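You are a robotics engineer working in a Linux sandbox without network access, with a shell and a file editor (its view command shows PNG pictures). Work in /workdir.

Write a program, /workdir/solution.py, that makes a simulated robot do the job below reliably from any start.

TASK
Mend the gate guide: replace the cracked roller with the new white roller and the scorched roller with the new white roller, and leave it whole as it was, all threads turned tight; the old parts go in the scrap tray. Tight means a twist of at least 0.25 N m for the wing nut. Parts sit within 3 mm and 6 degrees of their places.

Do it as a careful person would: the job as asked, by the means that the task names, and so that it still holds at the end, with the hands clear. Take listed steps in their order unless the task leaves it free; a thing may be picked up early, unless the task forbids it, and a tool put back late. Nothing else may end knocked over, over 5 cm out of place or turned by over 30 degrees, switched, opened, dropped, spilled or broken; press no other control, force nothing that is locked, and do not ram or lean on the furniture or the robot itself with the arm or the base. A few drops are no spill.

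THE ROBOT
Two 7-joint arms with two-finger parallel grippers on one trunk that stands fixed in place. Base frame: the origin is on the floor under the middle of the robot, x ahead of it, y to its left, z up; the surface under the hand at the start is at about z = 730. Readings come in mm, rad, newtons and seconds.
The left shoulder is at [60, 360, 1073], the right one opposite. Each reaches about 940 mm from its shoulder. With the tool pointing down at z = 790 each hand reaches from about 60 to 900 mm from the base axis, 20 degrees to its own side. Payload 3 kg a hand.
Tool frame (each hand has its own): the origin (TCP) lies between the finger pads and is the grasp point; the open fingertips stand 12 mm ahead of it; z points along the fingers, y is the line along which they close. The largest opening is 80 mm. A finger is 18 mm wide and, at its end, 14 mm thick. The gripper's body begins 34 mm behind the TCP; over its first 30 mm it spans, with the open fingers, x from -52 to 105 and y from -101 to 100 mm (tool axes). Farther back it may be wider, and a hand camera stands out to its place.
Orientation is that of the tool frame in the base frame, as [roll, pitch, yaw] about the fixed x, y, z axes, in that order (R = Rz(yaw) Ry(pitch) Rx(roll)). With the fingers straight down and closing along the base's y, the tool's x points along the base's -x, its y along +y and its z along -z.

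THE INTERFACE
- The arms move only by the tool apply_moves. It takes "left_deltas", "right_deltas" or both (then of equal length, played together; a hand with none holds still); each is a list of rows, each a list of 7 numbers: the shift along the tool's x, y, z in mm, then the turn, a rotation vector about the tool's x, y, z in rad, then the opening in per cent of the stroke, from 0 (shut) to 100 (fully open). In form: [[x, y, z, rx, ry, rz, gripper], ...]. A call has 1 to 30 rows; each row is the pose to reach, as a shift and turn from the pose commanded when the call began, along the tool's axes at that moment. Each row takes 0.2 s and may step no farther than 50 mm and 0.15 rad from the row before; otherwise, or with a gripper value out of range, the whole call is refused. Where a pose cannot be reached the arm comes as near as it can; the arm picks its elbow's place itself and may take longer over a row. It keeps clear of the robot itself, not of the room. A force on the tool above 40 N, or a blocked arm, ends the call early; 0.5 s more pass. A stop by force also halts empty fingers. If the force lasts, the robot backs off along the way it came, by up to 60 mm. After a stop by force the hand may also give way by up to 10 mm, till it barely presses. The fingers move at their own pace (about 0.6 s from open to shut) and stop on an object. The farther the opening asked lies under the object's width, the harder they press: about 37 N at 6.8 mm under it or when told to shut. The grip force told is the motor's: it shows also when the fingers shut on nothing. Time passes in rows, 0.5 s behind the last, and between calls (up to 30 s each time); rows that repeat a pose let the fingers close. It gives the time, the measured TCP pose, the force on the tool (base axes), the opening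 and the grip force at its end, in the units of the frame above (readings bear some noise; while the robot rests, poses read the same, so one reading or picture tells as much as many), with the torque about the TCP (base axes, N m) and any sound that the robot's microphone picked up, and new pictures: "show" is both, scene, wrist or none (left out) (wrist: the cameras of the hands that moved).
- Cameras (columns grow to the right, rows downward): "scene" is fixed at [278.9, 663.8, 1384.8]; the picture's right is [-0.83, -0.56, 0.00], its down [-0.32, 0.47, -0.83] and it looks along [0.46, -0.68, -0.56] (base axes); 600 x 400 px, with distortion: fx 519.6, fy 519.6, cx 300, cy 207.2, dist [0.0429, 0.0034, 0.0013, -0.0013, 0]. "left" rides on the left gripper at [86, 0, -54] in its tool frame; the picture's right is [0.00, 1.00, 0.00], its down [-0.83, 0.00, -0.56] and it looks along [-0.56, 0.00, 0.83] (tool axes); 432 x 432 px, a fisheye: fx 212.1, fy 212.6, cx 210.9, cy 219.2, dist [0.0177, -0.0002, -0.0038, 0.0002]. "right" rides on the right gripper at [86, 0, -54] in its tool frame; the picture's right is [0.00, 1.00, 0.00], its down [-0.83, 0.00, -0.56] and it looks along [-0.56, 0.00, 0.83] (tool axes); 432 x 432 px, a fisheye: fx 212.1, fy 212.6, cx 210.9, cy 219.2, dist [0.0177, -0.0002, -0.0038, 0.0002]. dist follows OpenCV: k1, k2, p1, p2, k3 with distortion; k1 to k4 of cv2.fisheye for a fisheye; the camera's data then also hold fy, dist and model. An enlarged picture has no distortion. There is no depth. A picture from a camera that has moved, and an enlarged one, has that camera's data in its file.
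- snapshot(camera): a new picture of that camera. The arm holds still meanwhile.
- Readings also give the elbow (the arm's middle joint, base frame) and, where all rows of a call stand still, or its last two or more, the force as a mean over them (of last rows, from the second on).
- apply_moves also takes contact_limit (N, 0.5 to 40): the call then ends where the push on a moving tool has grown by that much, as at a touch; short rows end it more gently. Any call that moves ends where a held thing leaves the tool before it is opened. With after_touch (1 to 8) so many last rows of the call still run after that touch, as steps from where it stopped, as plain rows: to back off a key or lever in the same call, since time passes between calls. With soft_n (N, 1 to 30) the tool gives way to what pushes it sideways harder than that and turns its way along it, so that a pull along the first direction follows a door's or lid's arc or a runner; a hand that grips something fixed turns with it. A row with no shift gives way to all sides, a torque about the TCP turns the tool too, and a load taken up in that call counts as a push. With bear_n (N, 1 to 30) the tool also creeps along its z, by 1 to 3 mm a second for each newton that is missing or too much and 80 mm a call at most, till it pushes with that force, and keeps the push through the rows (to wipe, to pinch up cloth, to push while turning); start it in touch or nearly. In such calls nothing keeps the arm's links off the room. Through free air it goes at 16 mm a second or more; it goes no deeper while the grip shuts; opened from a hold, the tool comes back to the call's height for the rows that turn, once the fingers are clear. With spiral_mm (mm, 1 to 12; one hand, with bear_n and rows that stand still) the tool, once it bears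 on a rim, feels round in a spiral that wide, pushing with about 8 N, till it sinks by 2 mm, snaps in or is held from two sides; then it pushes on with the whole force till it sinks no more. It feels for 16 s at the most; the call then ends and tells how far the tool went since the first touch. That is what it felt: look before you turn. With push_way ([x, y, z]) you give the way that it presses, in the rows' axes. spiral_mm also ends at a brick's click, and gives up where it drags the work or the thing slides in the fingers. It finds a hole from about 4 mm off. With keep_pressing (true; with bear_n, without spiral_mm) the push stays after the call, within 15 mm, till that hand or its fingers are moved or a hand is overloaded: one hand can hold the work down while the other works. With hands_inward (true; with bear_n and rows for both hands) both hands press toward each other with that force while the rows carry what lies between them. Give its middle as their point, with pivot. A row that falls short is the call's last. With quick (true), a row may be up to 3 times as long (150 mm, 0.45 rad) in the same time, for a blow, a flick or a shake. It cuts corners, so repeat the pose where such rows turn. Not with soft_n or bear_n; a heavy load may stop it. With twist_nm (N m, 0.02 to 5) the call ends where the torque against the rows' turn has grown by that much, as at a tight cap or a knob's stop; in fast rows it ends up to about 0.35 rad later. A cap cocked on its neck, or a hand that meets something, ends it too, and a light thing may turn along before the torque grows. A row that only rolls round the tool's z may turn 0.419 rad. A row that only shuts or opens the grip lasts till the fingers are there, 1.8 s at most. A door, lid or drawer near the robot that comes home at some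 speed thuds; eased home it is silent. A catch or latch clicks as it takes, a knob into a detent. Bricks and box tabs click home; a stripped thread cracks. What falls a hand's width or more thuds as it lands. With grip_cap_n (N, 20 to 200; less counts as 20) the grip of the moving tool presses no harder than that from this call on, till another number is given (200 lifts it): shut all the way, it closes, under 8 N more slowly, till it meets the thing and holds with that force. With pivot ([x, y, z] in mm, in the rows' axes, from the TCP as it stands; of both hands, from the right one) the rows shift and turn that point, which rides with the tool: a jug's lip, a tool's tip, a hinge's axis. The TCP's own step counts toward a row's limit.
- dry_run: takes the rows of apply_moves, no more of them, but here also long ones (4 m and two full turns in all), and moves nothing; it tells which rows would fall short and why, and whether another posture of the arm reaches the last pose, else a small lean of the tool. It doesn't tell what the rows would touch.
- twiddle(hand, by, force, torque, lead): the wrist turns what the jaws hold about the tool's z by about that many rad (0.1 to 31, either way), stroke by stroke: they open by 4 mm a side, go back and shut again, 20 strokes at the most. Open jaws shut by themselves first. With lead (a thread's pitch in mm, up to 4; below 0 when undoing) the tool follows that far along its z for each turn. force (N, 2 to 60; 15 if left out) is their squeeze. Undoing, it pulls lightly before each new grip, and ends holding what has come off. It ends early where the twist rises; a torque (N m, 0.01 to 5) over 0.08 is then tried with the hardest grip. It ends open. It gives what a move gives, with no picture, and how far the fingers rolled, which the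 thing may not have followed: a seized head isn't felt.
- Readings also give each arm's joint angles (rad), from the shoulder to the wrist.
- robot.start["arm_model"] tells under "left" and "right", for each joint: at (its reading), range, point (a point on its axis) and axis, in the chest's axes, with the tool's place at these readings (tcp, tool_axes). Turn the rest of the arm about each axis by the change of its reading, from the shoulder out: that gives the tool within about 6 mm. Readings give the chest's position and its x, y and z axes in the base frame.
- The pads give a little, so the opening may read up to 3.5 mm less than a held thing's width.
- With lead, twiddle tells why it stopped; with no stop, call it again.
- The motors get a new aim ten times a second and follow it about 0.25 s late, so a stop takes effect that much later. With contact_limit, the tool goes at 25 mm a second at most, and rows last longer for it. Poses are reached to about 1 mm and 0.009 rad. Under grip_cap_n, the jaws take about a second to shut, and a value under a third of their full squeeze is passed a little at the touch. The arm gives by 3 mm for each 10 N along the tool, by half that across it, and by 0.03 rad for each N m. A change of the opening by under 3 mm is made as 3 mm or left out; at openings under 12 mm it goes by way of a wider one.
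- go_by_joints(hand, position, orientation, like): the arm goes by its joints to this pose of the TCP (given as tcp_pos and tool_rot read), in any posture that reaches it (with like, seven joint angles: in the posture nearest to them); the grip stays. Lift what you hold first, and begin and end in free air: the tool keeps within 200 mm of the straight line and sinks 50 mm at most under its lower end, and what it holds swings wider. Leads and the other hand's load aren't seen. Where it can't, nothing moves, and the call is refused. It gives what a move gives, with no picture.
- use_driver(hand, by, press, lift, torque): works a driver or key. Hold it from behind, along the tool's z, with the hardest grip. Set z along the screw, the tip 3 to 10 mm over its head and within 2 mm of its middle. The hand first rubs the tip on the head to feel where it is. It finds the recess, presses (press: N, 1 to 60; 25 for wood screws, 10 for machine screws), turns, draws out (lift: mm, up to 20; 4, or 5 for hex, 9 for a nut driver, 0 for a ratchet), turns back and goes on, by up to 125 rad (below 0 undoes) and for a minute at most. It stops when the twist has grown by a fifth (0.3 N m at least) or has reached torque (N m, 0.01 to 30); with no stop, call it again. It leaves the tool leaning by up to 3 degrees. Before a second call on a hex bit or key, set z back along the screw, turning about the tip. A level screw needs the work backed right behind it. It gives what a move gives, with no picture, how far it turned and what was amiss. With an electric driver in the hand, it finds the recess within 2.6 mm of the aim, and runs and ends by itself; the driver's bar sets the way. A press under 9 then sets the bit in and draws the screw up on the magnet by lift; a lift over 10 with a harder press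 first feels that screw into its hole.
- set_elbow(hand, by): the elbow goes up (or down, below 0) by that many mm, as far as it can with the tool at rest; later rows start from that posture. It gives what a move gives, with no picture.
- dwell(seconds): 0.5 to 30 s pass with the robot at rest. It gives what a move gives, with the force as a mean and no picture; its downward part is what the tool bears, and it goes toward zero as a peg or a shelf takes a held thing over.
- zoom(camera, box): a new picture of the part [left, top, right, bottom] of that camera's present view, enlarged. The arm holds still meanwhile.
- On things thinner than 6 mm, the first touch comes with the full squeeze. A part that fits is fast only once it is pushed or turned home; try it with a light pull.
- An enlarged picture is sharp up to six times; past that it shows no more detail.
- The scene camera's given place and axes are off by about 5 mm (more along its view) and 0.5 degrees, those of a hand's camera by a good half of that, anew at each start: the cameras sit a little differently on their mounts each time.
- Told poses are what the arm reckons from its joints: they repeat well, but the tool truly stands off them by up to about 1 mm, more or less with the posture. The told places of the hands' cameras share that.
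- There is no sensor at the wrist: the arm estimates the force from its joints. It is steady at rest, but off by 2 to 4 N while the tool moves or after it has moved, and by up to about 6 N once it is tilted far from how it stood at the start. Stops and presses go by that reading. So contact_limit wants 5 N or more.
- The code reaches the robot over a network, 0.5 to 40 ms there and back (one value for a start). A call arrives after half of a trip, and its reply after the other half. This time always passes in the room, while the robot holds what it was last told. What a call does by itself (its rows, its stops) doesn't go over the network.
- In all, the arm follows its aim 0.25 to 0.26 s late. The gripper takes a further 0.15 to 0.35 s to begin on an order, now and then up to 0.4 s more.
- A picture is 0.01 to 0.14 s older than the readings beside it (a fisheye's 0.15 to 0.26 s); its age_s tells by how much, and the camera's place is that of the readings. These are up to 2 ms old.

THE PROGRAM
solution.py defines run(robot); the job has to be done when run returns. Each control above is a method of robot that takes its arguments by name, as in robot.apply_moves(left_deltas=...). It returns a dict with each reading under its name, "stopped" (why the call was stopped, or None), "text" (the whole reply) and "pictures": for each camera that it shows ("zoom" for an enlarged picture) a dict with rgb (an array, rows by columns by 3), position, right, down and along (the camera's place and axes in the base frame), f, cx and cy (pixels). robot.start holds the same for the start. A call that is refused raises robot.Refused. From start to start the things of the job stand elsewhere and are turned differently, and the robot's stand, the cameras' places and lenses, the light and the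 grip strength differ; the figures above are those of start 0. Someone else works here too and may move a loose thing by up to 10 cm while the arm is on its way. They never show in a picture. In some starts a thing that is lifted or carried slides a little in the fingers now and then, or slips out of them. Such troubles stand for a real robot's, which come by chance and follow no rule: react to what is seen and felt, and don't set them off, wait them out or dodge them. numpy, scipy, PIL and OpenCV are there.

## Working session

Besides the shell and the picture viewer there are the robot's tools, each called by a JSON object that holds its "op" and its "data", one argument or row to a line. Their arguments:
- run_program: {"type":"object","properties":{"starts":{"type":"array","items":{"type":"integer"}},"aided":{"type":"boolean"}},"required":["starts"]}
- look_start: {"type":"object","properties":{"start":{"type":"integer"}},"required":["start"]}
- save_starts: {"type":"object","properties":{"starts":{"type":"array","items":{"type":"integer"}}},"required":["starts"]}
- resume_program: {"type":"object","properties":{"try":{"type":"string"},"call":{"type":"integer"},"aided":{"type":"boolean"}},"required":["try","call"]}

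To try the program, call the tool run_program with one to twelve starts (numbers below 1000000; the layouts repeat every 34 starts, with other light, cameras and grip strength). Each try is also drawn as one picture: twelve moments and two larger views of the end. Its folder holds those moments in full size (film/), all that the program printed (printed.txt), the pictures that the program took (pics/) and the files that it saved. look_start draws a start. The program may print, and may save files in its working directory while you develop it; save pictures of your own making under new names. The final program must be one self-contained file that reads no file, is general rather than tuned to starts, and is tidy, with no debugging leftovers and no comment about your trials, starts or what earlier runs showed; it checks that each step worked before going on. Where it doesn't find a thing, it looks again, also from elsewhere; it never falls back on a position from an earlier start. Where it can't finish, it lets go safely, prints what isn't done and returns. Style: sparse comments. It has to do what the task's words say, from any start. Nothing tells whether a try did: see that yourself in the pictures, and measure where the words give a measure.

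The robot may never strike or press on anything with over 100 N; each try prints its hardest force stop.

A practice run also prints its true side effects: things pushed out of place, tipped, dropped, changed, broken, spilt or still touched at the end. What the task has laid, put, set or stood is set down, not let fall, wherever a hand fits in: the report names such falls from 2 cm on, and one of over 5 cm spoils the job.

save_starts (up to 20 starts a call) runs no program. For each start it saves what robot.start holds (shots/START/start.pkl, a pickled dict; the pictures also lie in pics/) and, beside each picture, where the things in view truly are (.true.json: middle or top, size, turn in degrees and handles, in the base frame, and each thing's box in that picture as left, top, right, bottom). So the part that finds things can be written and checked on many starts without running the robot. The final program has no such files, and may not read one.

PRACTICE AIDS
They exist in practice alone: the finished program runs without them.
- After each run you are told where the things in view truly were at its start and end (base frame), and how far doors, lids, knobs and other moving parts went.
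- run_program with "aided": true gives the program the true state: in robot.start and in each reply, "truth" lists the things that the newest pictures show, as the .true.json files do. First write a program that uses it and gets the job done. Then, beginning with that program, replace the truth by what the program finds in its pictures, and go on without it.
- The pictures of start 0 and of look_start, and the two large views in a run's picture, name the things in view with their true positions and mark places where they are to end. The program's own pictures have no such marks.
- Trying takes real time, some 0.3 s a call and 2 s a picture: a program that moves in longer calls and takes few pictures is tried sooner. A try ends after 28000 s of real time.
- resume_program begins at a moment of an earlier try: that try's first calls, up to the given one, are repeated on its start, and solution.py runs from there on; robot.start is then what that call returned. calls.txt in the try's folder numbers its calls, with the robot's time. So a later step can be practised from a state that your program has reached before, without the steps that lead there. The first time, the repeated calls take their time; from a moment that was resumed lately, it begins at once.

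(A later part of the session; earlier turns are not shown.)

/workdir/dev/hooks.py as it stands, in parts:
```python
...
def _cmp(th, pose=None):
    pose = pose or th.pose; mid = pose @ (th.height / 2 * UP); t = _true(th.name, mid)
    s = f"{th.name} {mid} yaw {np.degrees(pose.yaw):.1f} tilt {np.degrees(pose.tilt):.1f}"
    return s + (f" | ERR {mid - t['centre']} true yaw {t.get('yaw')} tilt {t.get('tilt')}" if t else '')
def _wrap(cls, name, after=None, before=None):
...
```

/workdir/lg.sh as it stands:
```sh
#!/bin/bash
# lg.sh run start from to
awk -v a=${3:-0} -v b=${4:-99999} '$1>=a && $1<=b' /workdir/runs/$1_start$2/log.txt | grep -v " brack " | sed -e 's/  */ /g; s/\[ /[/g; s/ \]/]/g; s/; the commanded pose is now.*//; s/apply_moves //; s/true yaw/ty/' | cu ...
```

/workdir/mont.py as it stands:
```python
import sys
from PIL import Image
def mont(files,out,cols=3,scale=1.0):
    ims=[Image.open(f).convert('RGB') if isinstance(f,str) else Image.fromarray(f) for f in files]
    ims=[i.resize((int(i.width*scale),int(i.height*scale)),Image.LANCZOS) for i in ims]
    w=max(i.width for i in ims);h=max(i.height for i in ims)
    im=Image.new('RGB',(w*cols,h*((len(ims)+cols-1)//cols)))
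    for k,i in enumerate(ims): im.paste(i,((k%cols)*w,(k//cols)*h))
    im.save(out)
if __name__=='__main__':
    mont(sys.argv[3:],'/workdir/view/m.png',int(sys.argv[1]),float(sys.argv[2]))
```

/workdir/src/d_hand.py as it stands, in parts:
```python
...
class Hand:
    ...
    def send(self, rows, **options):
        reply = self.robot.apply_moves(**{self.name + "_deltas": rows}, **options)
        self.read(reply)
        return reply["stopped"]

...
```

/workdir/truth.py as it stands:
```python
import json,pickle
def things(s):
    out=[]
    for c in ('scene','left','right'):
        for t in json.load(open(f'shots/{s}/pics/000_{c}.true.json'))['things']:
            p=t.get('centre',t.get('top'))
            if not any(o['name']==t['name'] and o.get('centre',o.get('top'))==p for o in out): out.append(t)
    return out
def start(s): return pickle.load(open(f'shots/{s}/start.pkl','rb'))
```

```bash
cd /workdir && ./lg.sh 017 5
```

```text
 0 0.0 STEP find the parts cpu 1
 4 4.5 found bracket [673.9 -118.2 794.] yaw -118.6 tilt 0.0 | ERR [0.9 -0.2 0.] ty -120.0 tilt 0
 4 4.5 found scrap tray [778.8 260.9 756.] yaw -89.2 tilt 0.0 | ERR [-0.2 -0.1 -0.] ty -89.0 tilt 0
 4 4.5 found white roller [775.4 -294.4 768.] yaw 0.7 tilt 0.0 | ERR [3.4 -4.4 0.] ty 177.0 tilt 0
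 4 4.5 found white roller [838.8 -139.9 768.] yaw 0.7 tilt 0.0 | ERR [2.8 -1.9 0.] ty -179.0 tilt 0
 12 28.5 calib v5 left True 0.86 [-2.7 -1.8 -0.3] [-0.11, 0.2, 0.0] 52.0 bracket [674.2 -118. 795.7] yaw -119.7 tilt 0.0 | ERR [1.2 0. 1.7] ty -120.0 tilt 0
 20 45.1 calib v9 right True 0.83 [0.6 1.5 2.6] [-0.17, -0.02, 0.03] -52.0 bracket [672.2 -117.7 794.5] yaw -119.9 tilt 0.0 | ERR [-0.8 0.3 0.5] ty -120.0 tilt 0
 20 45.1 STEP take off the first wing nut cpu 14
 20 45.1 unscrew
 26 53.6 sight v12 right True 0.65 wing nut [697.9 -72. 845.2] yaw -119.5 tilt 0.3 | ERR [-1.1 1. 1.2] ty -120.0 tilt 0
 29 60.0 lower short 0.5 off [-0.1 -0.4 0.5] w 37.0 stretch 612 None
 70 162.0 sight v15 right True 0.69 wing nut [697.9 -71.4 854.] yaw 27.7 tilt 0.4 | ERR [-1.1 1.6 1.] ty 28.0 tilt 0
 70 162.0 pick right wing nut 19.5 [697.9 -71.4 856.] [-0.3 -0.1 27.7] stretch 612 cost 0.7 to board
 73 170.0 lower short 0.7 off [-0. -0.1 0.7] w 41.7 stretch 612 None
 77 176.4 load v16 True 0.67 w 19.6 slid [-1. -0.6 -0.] [0.2 0.1 -0.6] wing nut [601.2 8.4 816.8] yaw 4.8 tilt 0.2 | ERR [0.2 0.4 0.8] ty 5.0 tilt 1
 79 181.3 lower short 0.4 off [0.3 0.3 0.4] w 19.6 stretch 576 wing nut
 82 184.7 sight v17 right True 0.75 wing nut [599.9 9.8 754.5] yaw 4.9 tilt 0.0 | ERR [-1.1 0.8 0.5] ty 5.0 tilt 0
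 82 184.7 STEP take off the second wing nut cpu 17
 82 184.7 unscrew
 88 191.2 sight v20 right True 0.65 wing nut [645.9 -162.1 844.5] yaw -119.3 tilt 1.3 | ERR [-1.1 0.9 0.5] ty -120.0 tilt 0
 91 197.5 lower short 1.2 off [-0.4 0.7 1.2] w 36.7 stretch 531 None
 134 305.3 sight v23 right True 0.65 wing nut [645.8 -161.9 854.9] yaw 21.2 tilt 0.5 | ERR [-1.2 1.1 1.9] ty -158.0 tilt 0
 134 305.3 pick right wing nut 19.5 [645.8 -161.9 856.9] [0.4 -0.3 21.2] stretch 529 cost 0.5 to board
 137 313.6 lower short 0.7 off [-0. -0.3 0.7] w 42.0 stretch 529 None
 141 320.0 load v24 True 0.64 w 19.3 slid [-0.6 -0.5 -0.1] [0.8 -0.8 -1.5] wing nut [542.4 -92.2 817.2] yaw 15.4 tilt 0.9 | ERR [-0.6 0.8 1.2] ty -164.0 tilt 1
 143 324.7 lower short 1.4 off [0.6 -0.7 1.4] w 19.3 stretch 478 wing nut
 146 328.1 sight v25 right True 0.72 wing nut [541.8 -91.6 754.5] yaw 15.5 tilt 0.0 | ERR [-0.2 1.4 0.5] ty -164.0 tilt 0
 146 328.1 STEP take off the bar cpu 19
 152 334.2 sight v28 right True 0.85 bridge bar [671.6 -117.2 828.] yaw -119.8 tilt 0.7 | ERR [-1.4 0.8 1.] ty -120.0 tilt 0
 152 334.2 pick right bridge bar 31.8 [671.6 -117.3 836.] [0.6 0.3 60.2] stretch 571 cost 0.5 to board
 155 342.4 lower short 1.3 off [-0.2 -0.5 1.3] w 54.0 stretch 571 None
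 159 351.0 load v29 True 0.85 w 31.9 slid [-0.1 -0. -0.1] [-0. -0.5 0.1] bridge bar [624.8 -350.8 810.2] yaw -120.4 tilt 0.6 | ERR [-1.2 0.2 1.2] ty -120.0 tilt 0
 161 355.4 lower short 1.3 off [-0. -1. 1.3] w 31.9 stretch 490 bridge bar
 164 358.8 sight v30 right True 0.95 bridge bar [625.1 -351.1 747.6] yaw -119.6 tilt 0.1 | ERR [-0.9 0.9 0.6] ty -120.0 tilt 0
 164 358.8 STEP replace the cracked roller cpu 20
 171 370.7 sight v33 left True 0.87 old roller [699.4 -72.4 796.4] yaw -120.4 tilt 0.3 | ERR [1.4 -0.4 2.4] ty -120.0 tilt 0
 171 370.7 pick left old roller 39.5 [699.5 -72.4 818.4] [-0.1 0.3 -30.4] stretch 686 cost 2.4 to scrap tray
 174 378.8 lower short 0.4 off [0.3 0.2 0.4] w 61.9 stretch 686 None
 178 390.9 sight v34 left True 0.91 scrap tray [780.5 260.5 757.7] yaw -89.2 tilt 0.0 | ERR [1.5 -0.5 1.7] ty -89.0 tilt 0
 179 390.9 load v35 True 0.82 w 39.8 slid [0.8 0.3 0.2] [-0. -1.2 0.] old roller [778.2 302.4 835.8] yaw -94.5 tilt 1.4 | ERR [0.2 0.4 2.8] ty -94.0 tilt 0
 181 395.4 lower short 0.5 off [-0.4 0.1 0.5] w 39.8 stretch 643 old roller
 184 398.9 sight v36 left True 0.86 old roller [780.4 302.3 773.7] yaw -94.5 tilt 0.1 | ERR [1.4 1.3 1.7] ty -94.0 tilt 0
 187 407.2 sight v37 right True 0.79 white roller [835.1 -137. 768.5] yaw 0.7 tilt 0.1 | ERR [-0.9 1. 0.5] ty -179.0 tilt 0
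 187 407.2 pick right white roller 39.5 [835.1 -137.1 790.5] [4.4 -15.5 15.7] stretch 673 cost 3.5 to bracket
 190 413.7 lower short 0.9 off [0.3 0.3 0.9] w 61.9 stretch 673 None
 195 420.0 load v39 True 0.76 w 38.9 slid [-0.1 0.2 -1.7] [-0. -0.7 -0.] white roller [698.4 -71.3 896.9] yaw 9.1 tilt 0.4 | ERR [-1.6 0.7 1.9] ty -170.0 tilt 0
 197 426.9 lower short 1.9 off [0.3 -0.1 1.9] w 38.9 stretch 566 white roller
 204 432.8 sight v42 right True 0.83 white roller [696.2 -72.2 795.6] yaw 10.0 tilt 0.7 | ERR [-1.8 0.8 1.6] ty -170.0 tilt 0
 204 432.8 STEP replace the scorched roller cpu 25
 211 447.3 sight v45 left True 0.88 old roller [647.3 -162.5 796.4] yaw -118.1 tilt 0.6 | ERR [0.3 0.5 2.4] ty -120.0 tilt 0
 211 447.3 pick left old roller 39.5 [647.2 -162.3 818.4] [-4.3 -7.4 -28.1] stretch 672 cost 2.9 to scrap tray
 214 455.5 lower short 0.1 off [0.4 0. 0.1] w 61.6 stretch 672 None
 218 467.8 sight v46 left True 0.92 scrap tray [777.7 262.6 757.7] yaw -89.3 tilt 0.0 | ERR [-1.3 1.6 1.7] ty -89.0 tilt 0
 219 467.8 load v47 True 0.82 w 39.5 slid [-0.2 0.4 0.1] [-0.5 -0.6 0.] old roller [782.2 219.6 836.] yaw -146.0 tilt 1.1 | ERR [1.2 0.6 2.] ty -147.0 tilt 1
 221 472.4 lower short 0.6 off [0.2 -0.3 0.6] w 39.5 stretch 632 old roller
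 224 475.6 sight v48 left True 0.86 old roller [778. 221.8 773.7] yaw -145.9 tilt 0.0 | ERR [1. 0.8 1.7] ty -147.0 tilt 0
 227 483.7 sight v49 right True 0.80 white roller [772.3 -288.6 768.5] yaw 0.7 tilt 0.1 | ERR [0.3 0.4 0.5] ty 177.0 tilt 0
 227 483.7 pick right white roller 39.5 [772.2 -288.6 790.5] [0. -0. 0.7] stretch 632 cost 2.3 to bracket
 230 490.2 lower short 0.7 off [-0.1 -0.3 0.7] w 61.9 stretch 632 None
 235 496.2 load v51 True 0.66 w 39.5 slid [1. -0.2 -2.1] [-0.4 -1.1 0.] white roller [646.9 -162.3 897.] yaw 18.3 tilt 1.3 | ERR [-1.1 0.7 2.] ty -165.0 tilt 0
 237 503.1 lower short 1.6 off [-0.2 -0.9 1.6] w 39.5 stretch 537 white roller
 244 509.2 sight v54 right True 0.80 white roller [645.6 -161.9 795.9] yaw 17.9 tilt 0.6 | ERR [-0.4 1.1 1.9] ty -165.0 tilt 0
 244 509.2 STEP put the bar back cpu 32
 246 511.9 sight v55 right True 0.94 bridge bar [625.2 -350.7 747.6] yaw -119.6 tilt 0.1 | ERR [-0.8 1.3 0.6] ty -120.0 tilt 0
 246 511.9 pick right bridge bar 31.8 [625.2 -350.8 755.6] [0.1 -0. 60.4] stretch 490 cost 0.5 to bracket
 249 518.5 lower short 1.0 off [0.6 -0.2 1.] w 53.5 stretch 490 None
 255 528.3 load v57 True 0.78 w 31.9 slid [0.1 -0.4 -0.] [-0.1 -0.9 0.1] bridge bar [670.9 -116.5 874.3] yaw -120.0 tilt 0.9 | ERR [-1.1 1.5 0.3] ty -120.0 tilt 0
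 257 532.1 lower short 0.9 off [-0.4 0.6 0.9] w 31.9 stretch 573 bridge bar
 264 538.0 sight v60 right True 0.82 bridge bar [671.1 -117.5 828.2] yaw -119.5 tilt 0.7 | ERR [-0.9 0.5 1.2] ty -119.0 tilt 0
 264 538.0 STEP screw the first wing nut tight cpu 34
 266 544.2 sight v61 right True 0.74 wing nut [600.3 9.7 754.5] yaw 4.9 tilt 0.0 | ERR [0.3 0.7 0.5] ty 5.0 tilt 0
 266 544.2 pick right wing nut 19.5 [600.3 9.7 756.5] [0. -0. 4.9] stretch 577 cost 1.0 to bracket
 269 551.0 lower short 0.9 off [-0.2 -0.3 0.9] w 42.0 stretch 577 None
 274 556.8 load v63 True 0.65 w 19.6 slid [-1.7 -0.1 -0.1] [-0.3 -0.4 -0.3] wing nut [698.4 -70.9 881.6] yaw 24.6 tilt 0.6 | ERR [0.4 2.1 -0.4] ty 24.0 tilt 1
 276 560.7 lower short 2.8 off [0.5 0.5 2.8] w 19.6 stretch 611 wing nut
 280 562.7 load v65 True 0.62 w 19.6 slid [1.2 0. -1.] [-0.1 -0.9 -0.] wing nut [696.3 -72.2 881.6] yaw 24.7 tilt 0.8 | ERR [-0.7 1.8 0.6] ty 24.0 tilt 1
 282 566.4 lower short 1.1 off [1.3 -1.3 1.1] w 19.6 stretch 615 wing nut
 289 572.7 sight v68 right True 0.67 wing nut [697.6 -71. 853.7] yaw 23.8 tilt 0.5 | ERR [-0.4 1. 0.7] ty 24.0 tilt 0
 295 579.1 sight v71 right True 0.68 wing nut [697.4 -71.4 854.3] yaw 23.7 tilt 0.2 | ERR [-0.6 0.6 1.3] ty 24.0 tilt 0
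 298 585.4 lower short 0.9 off [-0.3 -0. 0.9] w 36.4 stretch 612 None
 299 586.5 run_down 9.3
 324 672.7 ! stopped in row 26 (right hand): the torque grew by the amount asked
 330 677.0 tight True slack 0.10 [0.44, 0.45, 0.6, 0.6, 0.68, 0.73]
 338 683.5 sight v74 right True 0.64 wing nut [697.5 -71.3 845.3] yaw -2.2 tilt 0.5 | ERR [-0.5 0.7 1.3] ty -2.0 tilt 0
 338 683.5 STEP screw the second wing nut tight cpu 38
 340 688.0 sight v75 right True 0.66 wing nut [542. -92.1 754.5] yaw 15.7 tilt 0.0 | ERR [-0. 0.9 0.5] ty -164.0 tilt 0
 340 688.0 pick right wing nut 19.5 [542. -92.1 756.5] [-0. -0. 15.7] stretch 476 cost 0.7 to bracket
 343 694.7 lower short 0.6 off [0.1 0.1 0.6] w 42.0 stretch 476 None
 348 700.5 load v77 True 0.63 w 19.9 slid [-0.3 -0.2 -2.] [-0.7 -3.2 0.] wing nut [645.7 -161.6 882.3] yaw 18.4 tilt 3.5 | ERR [-0.3 0.4 1.3] ty -162.0 tilt 2
 350 704.5 ! stopped in row 5 (right hand): the force on the tool changed by as much as was asked; the commanded pose now lies on the row's line, as far along as the tool got
 351 705.8 lower short 0.9 off [0.8 -0.6 0.9] w 19.9 stretch 542 wing nut
 358 711.7 sight v80 right True 0.68 wing nut [645.5 -161.4 854.4] yaw 17.7 tilt 0.2 | ERR [-0.5 0.6 1.4] ty -162.0 tilt 0
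 364 718.2 sight v83 right True 0.66 wing nut [645.3 -161.3 854.1] yaw 17.6 tilt 0.0 | ERR [-0.7 0.7 1.1] ty -162.0 tilt 0
 367 724.6 lower short 0.2 off [0.9 -0.4 0.2] w 36.7 stretch 530 None
 368 726.0 run_down 9.3
 393 817.6 ! stopped in row 28 (right hand): the torque grew by the amount asked
 397 820.5 tight True slack 0.06 [0.23, 0.35, 0.6, 0.68]
 405 827.3 sight v86 right True 0.64 wing nut [645.1 -161.1 845.2] yaw -10.9 tilt 0.3 | ERR [-0.9 0.9 1.2] ty 169.0 tilt 0
 405 827.3 STEP check the scrap tray cpu 43
 408 834.6 sight v87 left True 0.87 old roller [780.4 302.3 773.7] yaw -94.5 tilt 0.0 | ERR [1.4 1.3 1.7] ty -94.0 tilt 0
 410 836.6 sight v88 left True 0.89 old roller [778.4 222. 773.7] yaw -145.9 tilt 0.0 | ERR [1.4 1. 1.7] ty -147.0 tilt 0
 413 842.0 END cpu 43
```

View /workdir/runs/017_start3/film.png

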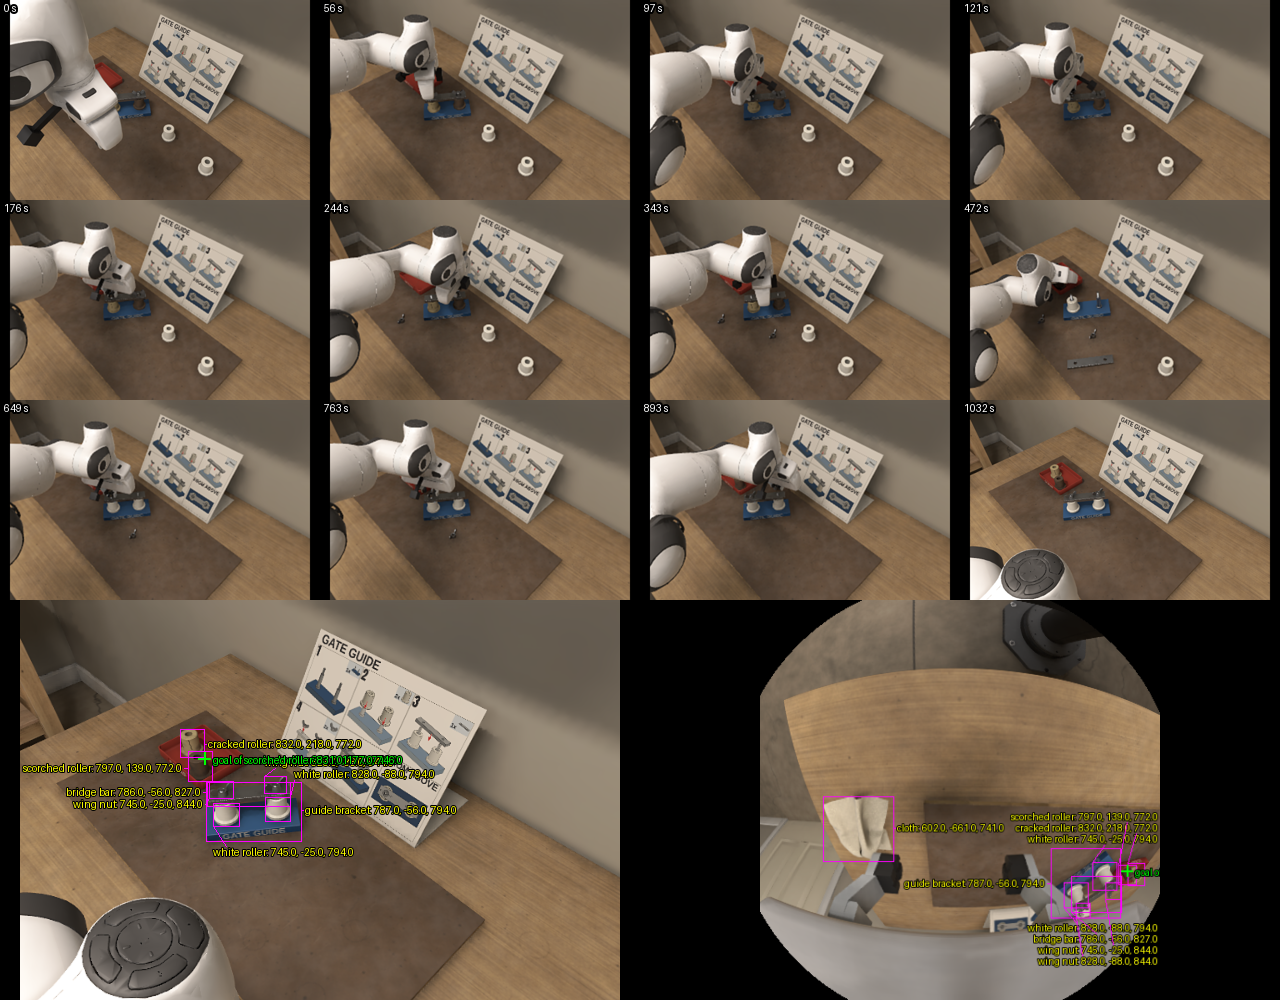

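```bash
cd /workdir && ./lg.sh 017 3 | grep -v "found\| load \|lower short [01]" | cut -c1-150 | head -120; cat dev/rec.py
```

```text
 0 0.0 STEP find the parts cpu 1
 12 28.7 calib v5 left True 0.85 [0.5 1.8 -4.4] [-0.12, -0.04, -0.03] -52.0 bracket [787.8 -57.8 795.1] yaw -37.3 tilt 0.0 | ERR [-0.2 1.2 1.1] ty -37
 20 45.8 calib v9 right True 0.79 [3.8 2. -7.1] [0.01, -0.06, -0.05] -52.0 bracket [787.2 -58.4 793.8] yaw -37.7 tilt 0.0 | ERR [-0.8 0.6 -0.2] ty -37
 20 45.8 STEP take off the first wing nut cpu 14
 20 45.8 unscrew
 26 52.2 sight v12 right True 0.59 wing nut [746.3 -26.8 844.7] yaw -37.8 tilt 0.6 | ERR [-0.7 0.2 0.7] ty -37.0 tilt 0
 70 165.2 sight v15 right True 0.66 wing nut [745.6 -26.1 853.6] yaw 24.9 tilt 0.4 | ERR [-0.4 -0.1 0.6] ty -155.0 tilt 0
 70 165.2 pick right wing nut 19.5 [745.7 -26.1 855.6] [-0.3 0.3 24.9] stretch 676 cost 0.6 to board
 82 189.2 sight v17 right True 0.67 wing nut [625.1 29.8 753.9] yaw 25.5 tilt 0.0 | ERR [-0.9 -0.2 -0.1] ty -154.0 tilt 0
 82 189.2 STEP take off the second wing nut cpu 17
 82 189.2 unscrew
 88 195.8 sight v20 right True 0.56 wing nut [827.7 -89.6 845.2] yaw -37.8 tilt 0.6 | ERR [-1.3 0.4 1.2] ty -37.0 tilt 0
 130 305.8 sight v23 right True 0.61 wing nut [827.2 -89.2 853.8] yaw 18.2 tilt 0.6 | ERR [-1.8 -0.2 0.8] ty 18.0 tilt 0
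 130 305.8 pick right wing nut 19.5 [827.2 -89.2 855.8] [3.1 -7.7 18.1] stretch 697 cost 2.4 to board
 142 329.2 sight v25 right True 0.65 wing nut [718.4 -173.3 753.9] yaw 14.8 tilt 0.0 | ERR [-0.6 0.7 -0.1] ty 15.0 tilt 0
 142 329.2 STEP take off the bar cpu 20
 148 335.8 sight v28 right True 0.82 bridge bar [786.2 -57.7 827.3] yaw -37.7 tilt 1.9 | ERR [-0.8 0.3 0.3] ty -37.0 tilt 0
 148 335.8 pick right bridge bar 31.8 [786. -57.9 835.3] [1.4 -1.3 -37.7] stretch 693 cost 1.4 to board
 160 360.8 sight v30 right True 0.94 bridge bar [637.1 -250.5 746.9] yaw -37.9 tilt 0.1 | ERR [-0.9 0.5 -0.1] ty -38.0 tilt 0
 160 360.8 STEP replace the cracked roller cpu 22
 167 373.6 sight v33 left True 0.85 old roller [745.5 -25.5 795.9] yaw -38.0 tilt 0.6 | ERR [-0.5 0.5 1.9] ty -37.0 tilt 0
 167 373.6 pick left old roller 39.5 [745.7 -25.3 817.9] [-3.6 -6.9 -22.9] stretch 674 cost 3.0 to scrap tray
 170 382.0 lower short -0.1 off [0.4 0.3 -0.1] w 62.1 stretch 674 None
 174 393.3 sight v34 left True 0.87 scrap tray [830.9 177.7 757.1] yaw -91.1 tilt 0.0 | ERR [-0.1 0.7 1.1] ty -92.0 tilt 0
 180 401.6 sight v36 left True 0.83 old roller [831.6 218.5 773.1] yaw -25.3 tilt 0.0 | ERR [-0.4 0.5 1.1] ty -24.0 tilt 0
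 183 410.0 sight v37 right True 0.80 white roller [812.6 -270.6 767.9] yaw -1.9 tilt 0.0 | ERR [-0.4 0.4 -0.1] ty 69.0 tilt 0
 183 410.0 pick right white roller 39.5 [812.6 -270.6 789.9] [0. 0. 13.1] stretch 674 cost 2.4 to bracket
 193 431.1 lower short 2.1 off [0.6 -0.3 2.1] w 39.0 stretch 680 white roller
 200 437.3 sight v42 right True 0.80 white roller [744.3 -26.2 795.4] yaw 11.2 tilt 0.9 | ERR [-1.7 -0.2 1.4] ty 82.0 tilt 0
 200 437.3 STEP replace the scorched roller cpu 28
 206 447.8 sight v45 right True 0.77 old roller [827. -88.7 794.3] yaw -39.1 tilt 0.5 | ERR [-2. 0.3 0.3] ty -37.0 tilt 0
 206 447.8 pick right old roller 39.5 [827. -88.6 816.3] [3.3 -35.4 6.] stretch 639 cost 10.3 to scrap tray
 213 468.0 sight v46 right True 0.61 scrap tray [827.7 178.5 755.9] yaw -92.4 tilt 0.0 | ERR [-3.3 1.5 -0.1] ty -92.0 tilt 0
 216 472.7 lower short 2.4 off [-0.4 -0.3 2.4] w 39.4 stretch 709 old roller
 219 476.2 sight v48 right True 0.56 old roller [795.8 138.4 771.9] yaw -11.0 tilt 0.0 | ERR [-1.2 -0.6 -0.1] ty -10.0 tilt 0
 221 482.5 sight v49 right True 0.79 white roller [800. -455. 767.9] yaw -1.9 tilt 0.0 | ERR [-1. -0. -0.1] ty 91.0 tilt 0
 221 482.5 pick right white roller 39.5 [800. -455. 789.9] [-0.5 -16.1 -1.9] stretch 614 cost 3.4 to bracket
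 231 503.8 lower short 2.4 off [1.3 -0.1 2.4] w 39.4 stretch 678 white roller
 238 510.4 sight v54 right True 0.77 white roller [826.5 -89.3 795.3] yaw 19.7 tilt 0.9 | ERR [-1.5 -0.3 1.3] ty 113.0 tilt 0
 238 510.4 STEP put the bar back cpu 33
 240 515.6 sight v55 right True 0.94 bridge bar [636.7 -250.2 746.9] yaw -37.9 tilt 0.1 | ERR [-1.3 0.8 -0.1] ty -38.0 tilt 0
 240 515.6 pick right bridge bar 31.8 [636.7 -250.2 754.9] [-0. -0. -37.9] stretch 511 cost 1.5 to bracket
 247 528.4 sight v56 right False 0.58 bracket [785.6 -57.2 793.8] yaw -37.3 tilt 0.1 | ERR [-1.4 -0.2 -0.2] ty -37.0 tilt 0
 247 528.4 HUNT bracket cpu 34
 251 537.0 station v58 1 [785.6 -57.2 762.] 8 [[787.0, -57.0, 794.0], 0]
 255 557.3 HUNTED v60 0.75 cpu 49 bracket [783.6 -57.9 793.7] yaw -37.4 tilt 3.9 | ERR [-3.4 -0.9 -0.3] ty -37.0 tilt 0
 264 571.2 ! stopped in row 4 (right hand): the force on the tool changed by as much as was asked; the commanded pose now lies on the row's line, as f
 265 572.5 lower short 25.2 off [0.5 -0.3 25.2] w 31.7 stretch 687 bridge bar
 272 581.1 ! stopped in row 3 (right hand): the force on the tool changed by as much as was asked; the commanded pose now lies on the row's line, as f
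 273 582.5 lower short 25.4 off [0.1 -0.1 25.4] w 31.7 stretch 694 bridge bar
 280 591.9 ! stopped in row 7 (right hand): the force on the tool changed by as much as was asked; the commanded pose now lies on the row's line, as f
 296 611.4 sight v73 right True 0.82 bridge bar [785.6 -56.5 828.1] yaw -37.5 tilt 0.4 | ERR [-1.4 0.5 1.1] ty -37.0 tilt 0
 296 611.4 STEP screw the first wing nut tight cpu 52
 298 615.5 sight v74 right True 0.68 wing nut [625.1 30.3 753.9] yaw 25.7 tilt 0.0 | ERR [-0.9 0.3 -0.1] ty -154.0 tilt 0
 298 615.5 pick right wing nut 19.5 [625.1 30.3 755.9] [-0. -0. 25.7] stretch 609 cost 0.8 to bracket
 308 632.6 ! stopped in row 5 (right hand): the force on the tool changed by as much as was asked; the commanded pose now lies on the row's line, as f
 309 634.0 lower short 4.1 off [0.7 0.4 4.1] w 19.8 stretch 675 wing nut
 315 640.1 ! stopped in row 5 (right hand): the force on the tool changed by as much as was asked; the commanded pose now lies on the row's line, as f
 316 641.5 lower short 4.1 off [0.6 0.3 4.1] w 19.8 stretch 673 wing nut
 322 648.6 ! stopped in row 5 (right hand): the force on the tool changed by as much as was asked; the commanded pose now lies on the row's line, as f
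 323 649.9 lower short 3.9 off [1.3 -0.1 3.9] w 19.8 stretch 672 wing nut
 329 656.8 lower short 2.6 off [1.9 -0. 2.6] w 19.8 stretch 674 wing nut
 334 666.3 lower short -0.2 off [0.4 -0.2 -0.2] w 19.8 stretch 624 wing nut
 337 669.8 sight v84 right True 0.68 wing nut [606.8 90.9 753.9] yaw 39.5 tilt 0.0 | ERR [-0.2 0.9 -0.1] ty -140.0 tilt 0
 339 672.3 sight v85 right True 0.70 wing nut [606.9 90.7 753.9] yaw 39.6 tilt 0.0 | ERR [-0.1 0.7 -0.1] ty -140.0 tilt 0
 339 672.3 pick right wing nut 19.5 [606.9 90.7 755.9] [0. -0. 39.6] stretch 630 cost 0.8 to bracket
 342 679.2 lower short -1.0 off [-0.4 0.4 -1.3] w 41.9 stretch 630 None
 349 689.5 lower short 3.3 off [-0. 1. 3.3] w 17.3 stretch 678 wing nut
 355 695.5 lower short 3.3 off [0. -0.2 3.3] w 17.3 stretch 668 wing nut
 361 702.4 lower short 2.8 off [0.6 0.3 2.8] w 17.3 stretch 667 wing nut
 367 709.3 ! stopped in row 5 (right hand): the force on the tool changed by as much as was asked; the commanded pose now lies on the row's line, as f
 368 710.7 lower short 2.5 off [0.2 0.4 2.5] w 17.3 stretch 680 wing nut
 376 723.9 sight v95 right True 0.74 wing nut [606.6 90.6 753.9] yaw 37.4 tilt 0.0 | ERR [-0.4 0.6 -0.1] ty -142.0 tilt 0
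 378 726.4 sight v96 right True 0.68 wing nut [606.4 90.8 753.9] yaw 37.7 tilt 0.0 | ERR [-0.6 0.8 -0.1] ty -142.0 tilt 0
 378 726.4 pick right wing nut 19.5 [606.4 90.8 755.9] [-0. -0. 37.7] stretch 630 cost 0.8 to bracket
 381 732.9 lower short -0.2 off [-0.2 -0.1 -0.2] w 41.9 stretch 630 None
 388 743.1 ! stopped in row 5 (right hand): the force on the tool changed by as much as was asked; the commanded pose now lies on the row's line, as f
 396 750.6 sight v101 right True 0.66 wing nut [744.6 -25.6 853.8] yaw 26.0 tilt 0.8 | ERR [-1.4 0.4 0.8] ty -154.0 tilt 0
 402 757.5 sight v104 right True 0.66 wing nut [744.9 -25.6 853.9] yaw 25.8 tilt 0.3 | ERR [-1.1 0.4 0.9] ty -154.0 tilt 0
 406 765.4 run_down 9.3
 429 843.6 ! stopped in row 21 (right hand): the torque grew by the amount asked
 434 847.3 tight False slack -0.07 [-0.05, -0.13, -0.04, -0.06, -0.18]
 437 859.3 ! stopped in row 27 (right hand): the torque grew by the amount asked
 438 859.8 ! stopped in row 1 (right hand): the held thing left the tool
 442 864.0 tight False slack -0.07 [-0.16, -0.09, -0.17, 0.45, -0.03]
 443 865.0 ! stopped in row 2 (right hand): the torque grew by the amount asked
 447 867.9 tight True slack -0.07 [-0.11, 0.26, 0.58, 0.98]
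 455 875.0 sight v107 right True 0.61 wing nut [744.5 -25. 844.5] yaw -11.7 tilt 0.7 | ERR [-0.5 -0. 0.5] ty 169.0 tilt 0
 455 875.0 STEP screw the second wing nut tight cpu 67
 457 879.5 sight v108 right True 0.64 wing nut [718.3 -173.3 753.9] yaw 14.9 tilt 0.0 | ERR [-0.7 0.7 -0.1] ty 15.0 tilt 0
 457 879.5 pick right wing nut 19.5 [718.3 -173.3 756.5] [3.1 -11.6 14.9] stretch 570 cost 2.7 to bracket
 460 887.2 lower short -0.3 off [-0.3 -0.5 -0.3] w 41.9 stretch 570 None
 467 897.5 ! stopped in row 5 (right hand): the force on the tool changed by as much as was asked; the commanded pose now lies on the row's line, as f
 475 904.8 sight v113 right True 0.60 wing nut [826.4 -88.3 853.6] yaw 18.4 tilt 1.0 | ERR [-1.6 0.7 0.6] ty 19.0 tilt 0
 481 911.6 sight v116 right True 0.60 wing nut [826.7 -88.2 853.6] yaw 18.2 tilt 1.8 | ERR [-1.3 0.8 0.6] ty 19.0 tilt 0
 485 919.2 run_down 9.3
 510 1004.5 ! stopped in row 27 (right hand): the torque grew by the amount asked
 514 1008.2 tight True slack -0.14 [0.31, 0.2, 0.51, 0.43]
 522 1015.3 sight v119 right True 0.54 wing nut [827.2 -88. 844.4] yaw -10.5 tilt 1.0 | ERR [-0.8 0. 0.4] ty -10.0 tilt 0
 522 1015.3 STEP check the scrap tray cpu 72
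 525 1023.8 sight v120 left True 0.85 old roller [832. 218.4 771.9] yaw -25.3 tilt 0.1 | ERR [-0. 0.4 -0.1] ty -24.0 tilt 0
 527 1025.9 sight v121 left True 0.81 old roller [797.1 139. 771.9] yaw -11.0 tilt 0.1 | ERR [0.1 -0. -0.1] ty -10.0 tilt 0
 530 1031.9 END cpu 72
import sys; sys.path.insert(0,'/workdir')
import glob,pickle,time
for f in sorted(glob.glob('/workdir/src/[a-z]_*.py')): exec(compile(open(f).read(),f,'exec'))
from truth import start
from mont import mont
np.set_printoptions(precision=1,suppress=True,linewidth=200)
def P(t): return None if t is None else Pose(*t)
def records(d):
    V=pickle.load(open(d+'/views.pkl','rb'))
    for r in V: r['pic']['rgb']=cv2.imdecode(r['pic']['rgb'],1)
    return V
class _R: start=start(0)
def scene(r):
    """job, hand and view as they were at this picture"""
    j=Job(_R);j.board.pose=P(r['board']);j.things=[]
    for cls,name,pose,seat,m in r['things']:
        t=globals()[cls](name,P(pose))
        if cls not in('Bracket','Tray'): t.seat=P(seat);t.mounted=m
        j.things.append(t)
    if len(j.things)>4:
        j.bracket,j.tray=j.things[:2];j.new=j.things[2:4];j.bar=j.things[4];j.nuts=j.things[5:7];j.old=j.things[7:]
    h=[h for h in j.hands if h.name==r['hand']][0];h.mount=P(r['mount']);h.width=r['width'];h.floor=r['floor']
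    h.load=j.things[r['load']] if r['load'] is not None else None;h.load_pose=P(r['load_pose'])
    v=View(h,r['pic'],r['width']);h.pose=h.aim=v.tool;h.look=lambda *a,**k:v
    return j,h,v
def true(r,name,mid):
    key={'old roller':('cracked roller','scorched roller'),'bracket':('guide bracket',)}.get(name,(name,))
    c=[t for t in r['truth'] if t['name'] in key and 'centre' in t]
    return min(c,key=lambda t:norm(np.array(t['centre'])-mid)) if c else None
def draw(v,items,scale=1):
    im=cv2.resize(np.clip(v.rgb*min(2,110/v.rgb.mean()),0,255).astype(np.uint8),None,fx=scale,fy=scale,interpolation=cv2.INTER_CUBIC)
    for k,(sh,pose) in enumerate(items):
        Q,T=v.outline(sh,pose)
        for u in v.pixels(pose@Q):
            if abs(u).max()<2000: cv2.circle(im,tuple(int(q) for q in np.round(((u+.5)*scale-.5)*16)),int(10*max(scale,1.3)),[(0,255,0),(255,0,255),(255,255,0),(0,255,255)][k%4],-1,cv2.LINE_AA,4)
    return im
```

```bash
cd /workdir && awk '$1>=255 && $1<=396' runs/017_start3/log.txt | sed -e 's/  */ /g; s/\[ /[/g; s/ \]/]/g; s/; the commanded pose now.*//; s/apply_moves //; s/true yaw/ty/; s/the force on the tool changed by as much as was asked/F/' | cut -c1-170
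```

```text
 255 557.3 HUNTED v60 0.75 cpu 49 bracket [783.6 -57.9 793.7] yaw -37.4 tilt 3.9 | ERR [-3.4 -0.9 -0.3] ty -37.0 tilt 0
 260 564.2 brack v62 right True 0.61 bracket [784.6 -55.4 793.1] yaw -38.2 tilt 2.4 | ERR [-2.4 1.6 -0.9] ty -37.0 tilt 0
 262 568.3 load v63 True 0.71 w 31.7 slid [-0.9 0.1 2.9] [-0. 0.6 0.4] bridge bar [781.9 -58.8 870.6] yaw -37.6 tilt 3.8 | ERR [-1.1 0.2 1.6] ty -37.0 tilt 4
 264 571.2 ! stopped in row 4 (right hand): F
 265 572.5 lower short 25.2 off [0.5 -0.3 25.2] w 31.7 stretch 687 bridge bar
 268 575.8 brack v64 right True 0.70 bracket [785.9 -56.5 793.8] yaw -38.1 tilt 0.0 | ERR [-1.1 0.5 -0.2] ty -37.0 tilt 0
 270 578.2 load v65 True 0.78 w 31.7 slid [-0.3 -0. -0.] [0.1 1.5 0.1] bridge bar [781.9 -54.6 872.2] yaw -38.2 tilt 1.5 | ERR [-1.1 0.4 1.2] ty -38.0 tilt 1
 272 581.1 ! stopped in row 3 (right hand): F
 273 582.5 lower short 25.4 off [0.1 -0.1 25.4] w 31.7 stretch 694 bridge bar
 276 585.8 brack v66 right True 0.67 bracket [786. -56.8 793.8] yaw -37.8 tilt 0.0 | ERR [-1. 0.2 -0.2] ty -37.0 tilt 0
 278 588.2 load v67 True 0.79 w 31.7 slid [0.1 -0. -0.] [0. -0.3 -0.] bridge bar [784.7 -55.7 871.9] yaw -38.1 tilt 0.1 | ERR [-1.3 0.3 0.9] ty -38.0 tilt 0
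 280 591.9 ! stopped in row 7 (right hand): F
 281 593.2 lower short 11.1 off [0.7 0.4 11.1] w 31.7 stretch 694 bridge bar
 284 596.7 brack v68 right True 0.63 bracket [785.6 -56.5 793.8] yaw -38.2 tilt 0.0 | ERR [-1.4 0.5 -0.2] ty -37.0 tilt 0
 286 599.2 load v69 True 0.81 w 31.7 slid [0.8 -0.1 0.5] [-0.1 -7.2 -0.1] bridge bar [784.2 -57.5 871.9] yaw -37.7 tilt 6.9 | ERR [-1.8 0.5 0.9] ty -37.0 tilt 7
 288 601.5 brack v70 right True 0.59 bracket [785.4 -57.7 793.8] yaw -37.3 tilt 0.0 | ERR [-1.6 -0.7 -0.2] ty -37.0 tilt 0
 290 604.0 load v71 True 0.83 w 31.7 slid [0.2 -0. 0.] [0. -0.6 -0.2] bridge bar [783.5 -56.6 871.9] yaw -38.0 tilt 0.5 | ERR [-0.5 0.4 0.9] ty -38.0 tilt 1
 292 607.9 lower short 1.4 off [0.7 0.4 1.4] w 31.7 stretch 710 bridge bar
 295 611.4 brack v72 right True 0.83 bracket [785.9 -57.3 793.8] yaw -37.6 tilt 0.1 | ERR [-1.1 -0.3 -0.2] ty -37.0 tilt 0
 296 611.4 sight v73 right True 0.82 bridge bar [785.6 -56.5 828.1] yaw -37.5 tilt 0.4 | ERR [-1.4 0.5 1.1] ty -37.0 tilt 0
 296 611.4 STEP screw the first wing nut tight cpu 52
 298 615.5 sight v74 right True 0.68 wing nut [625.1 30.3 753.9] yaw 25.7 tilt 0.0 | ERR [-0.9 0.3 -0.1] ty -154.0 tilt 0
 298 615.5 pick right wing nut 19.5 [625.1 30.3 755.9] [-0. -0. 25.7] stretch 609 cost 0.8 to bracket
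 301 622.5 lower short 0.2 off [-0.3 -0.3 0.2] w 41.6 stretch 609 None
 305 628.4 brack v75 right True 0.79 bracket [785.1 -57.6 793.8] yaw -37.6 tilt 0.1 | ERR [-1.9 -0.6 -0.2] ty -37.0 tilt 0
 306 628.4 load v76 True 0.64 w 19.8 slid [-2.4 -0.7 -0.1] [0.3 -1. -0.] wing nut [744.9 -25.4 879.4] yaw 26.2 tilt 1.0 | ERR [0.9 1.6 -0.6] ty -154.0 tilt 2
 308 632.6 ! stopped in row 5 (right hand): F
 309 634.0 lower short 4.1 off [0.7 0.4 4.1] w 19.8 stretch 675 wing nut
 312 636.1 brack v77 right True 0.79 bracket [785.1 -58. 793.8] yaw -37.6 tilt 0.0 | ERR [-1.9 -1. -0.2] ty -37.0 tilt 0
 313 636.1 load v78 True 0.63 w 19.8 slid [0.1 0. -0.] [-0.2 0.5 -0.1] wing nut [742.7 -25.8 879.] yaw 26.3 tilt 0.7 | ERR [0.7 1.2 -1.] ty -154.0 tilt 3
 315 640.1 ! stopped in row 5 (right hand): F
 316 641.5 lower short 4.1 off [0.6 0.3 4.1] w 19.8 stretch 673 wing nut
 319 644.4 brack v79 right True 0.79 bracket [785.1 -57.8 793.8] yaw -37.6 tilt 0.0 | ERR [-1.9 -0.8 -0.2] ty -37.0 tilt 0
 320 644.4 load v80 True 0.62 w 19.8 slid [0.1 0. 0.] [-0. 0.1 0.] wing nut [742.8 -25.7 879.2] yaw 26.3 tilt 0.1 | ERR [0.8 1.3 -0.8] ty -154.0 tilt 2
 322 648.6 ! stopped in row 5 (right hand): F
 323 649.9 lower short 3.9 off [1.3 -0.1 3.9] w 19.8 stretch 672 wing nut
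 326 652.8 brack v81 right True 0.80 bracket [785.3 -57.6 793.8] yaw -37.5 tilt 0.0 | ERR [-1.7 -0.6 -0.2] ty -37.0 tilt 0
 327 652.8 load v82 True 0.63 w 19.8 slid [0. -0. -0.] [0.1 -0. 0.] wing nut [742.8 -25.6 879.] yaw 26.3 tilt 0.1 | ERR [0.8 1.4 -1.] ty -154.0 tilt 2
 329 656.8 lower short 2.6 off [1.9 -0. 2.6] w 19.8 stretch 674 wing nut
 332 661.3 load v83 True 0.59 w 19.8 slid [-0. -0. -0.] [0. 2. -0.1] wing nut [607.8 91.6 814.8] yaw 39.8 tilt 1.9 | ERR [0.8 1.6 -1.2] ty -140.0 tilt 2
 334 666.3 lower short -0.2 off [0.4 -0.2 -0.2] w 19.8 stretch 624 wing nut
 337 669.8 sight v84 right True 0.68 wing nut [606.8 90.9 753.9] yaw 39.5 tilt 0.0 | ERR [-0.2 0.9 -0.1] ty -140.0 tilt 0
 339 672.3 sight v85 right True 0.70 wing nut [606.9 90.7 753.9] yaw 39.6 tilt 0.0 | ERR [-0.1 0.7 -0.1] ty -140.0 tilt 0
 339 672.3 pick right wing nut 19.5 [606.9 90.7 755.9] [0. -0. 39.6] stretch 630 cost 0.8 to bracket
 342 679.2 lower short -1.0 off [-0.4 0.4 -1.3] w 41.9 stretch 630 None
 346 685.8 brack v86 right True 0.78 bracket [785.4 -57.8 793.8] yaw -37.5 tilt 0.0 | ERR [-1.6 -0.8 -0.2] ty -37.0 tilt 0
 347 685.8 load v87 True 0.45 w 17.3 slid [-3.7 0.6 9.5] [0.6 -2.3 2.1] wing nut [746.2 -23.6 870.1] yaw 24.2 tilt 2.5 | ERR [2.2 1.4 -1.9] ty -155.0 tilt 0
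 349 689.5 lower short 3.3 off [-0. 1. 3.3] w 17.3 stretch 678 wing nut
 352 691.6 brack v88 right True 0.74 bracket [785.2 -58. 793.8] yaw -37.6 tilt 0.0 | ERR [-1.8 -1. -0.2] ty -37.0 tilt 0
 353 691.6 load v89 True 0.61 w 17.3 slid [0.5 0.1 0.] [0.4 2.8 -0.4] wing nut [742.3 -26.2 879.3] yaw 24.6 tilt 2.9 | ERR [1.3 0.8 -1.7] ty -155.0 tilt 1
 355 695.5 lower short 3.3 off [0. -0.2 3.3] w 17.3 stretch 668 wing nut
 358 698.4 brack v90 right True 0.78 bracket [785.2 -57.7 793.8] yaw -37.5 tilt 0.1 | ERR [-1.8 -0.7 -0.2] ty -37.0 tilt 0
 359 698.4 load v91 True 0.60 w 17.3 slid [-0.1 0.1 0.] [0. 0.2 -0.1] wing nut [743.2 -25.6 879.4] yaw 24.7 tilt 0.2 | ERR [1.2 1.4 -1.6] ty -155.0 tilt 3
 361 702.4 lower short 2.8 off [0.6 0.3 2.8] w 17.3 stretch 667 wing nut
 364 705.3 brack v92 right True 0.77 bracket [785.2 -58. 793.8] yaw -37.6 tilt 0.0 | ERR [-1.8 -1. -0.2] ty -37.0 tilt 0
 365 705.3 load v93 True 0.58 w 17.3 slid [0.8 0. 0.] [0.3 -2.8 -0.1] wing nut [742.3 -25.9 879.7] yaw 24.8 tilt 2.8 | ERR [1.3 1.1 -1.3] ty -155.0 tilt 5
 367 709.3 ! stopped in row 5 (right hand): F
 368 710.7 lower short 2.5 off [0.2 0.4 2.5] w 17.3 stretch 680 wing nut
 371 715.2 load v94 True 0.57 w 17.3 slid [0.7 -0. 0.] [-0.5 -2.2 0.4] wing nut [607.8 91.3 816.] yaw 37.6 tilt 2.7 | ERR [0.8 1.3 -1.] ty -142.0 tilt 5
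 373 720.2 lower short 0.1 off [0.1 -0.1 0.1] w 17.3 stretch 643 wing nut
 376 723.9 sight v95 right True 0.74 wing nut [606.6 90.6 753.9] yaw 37.4 tilt 0.0 | ERR [-0.4 0.6 -0.1] ty -142.0 tilt 0
 378 726.4 sight v96 right True 0.68 wing nut [606.4 90.8 753.9] yaw 37.7 tilt 0.0 | ERR [-0.6 0.8 -0.1] ty -142.0 tilt 0
 378 726.4 pick right wing nut 19.5 [606.4 90.8 755.9] [-0. -0. 37.7] stretch 630 cost 0.8 to bracket
 381 732.9 lower short -0.2 off [-0.2 -0.1 -0.2] w 41.9 stretch 630 None
 385 739.0 brack v97 right True 0.80 bracket [785.8 -57.1 793.8] yaw -37.5 tilt 0.0 | ERR [-1.2 -0.1 -0.2] ty -37.0 tilt 0
 386 739.0 load v98 True 0.60 w 20.2 slid [0.2 -0.8 -2.1] [-0.3 1.6 0.2] wing nut [743.9 -26.5 881.7] yaw 25.9 tilt 1.4 | ERR [-1.1 -0.5 0.7] ty -154.0 tilt 3
 388 743.1 ! stopped in row 5 (right hand): F
 389 744.4 lower short 1.3 off [0.9 -1.7 1.3] w 20.2 stretch 667 wing nut
 392 747.9 brack v99 right True 0.81 bracket [785. -57.8 793.8] yaw -37.6 tilt 0.0 | ERR [-2. -0.8 -0.2] ty -37.0 tilt 0
 396 750.6 sight v101 right True 0.66 wing nut [744.6 -25.6 853.8] yaw 26.0 tilt 0.8 | ERR [-1.4 0.4 0.8] ty -154.0 tilt 0
```

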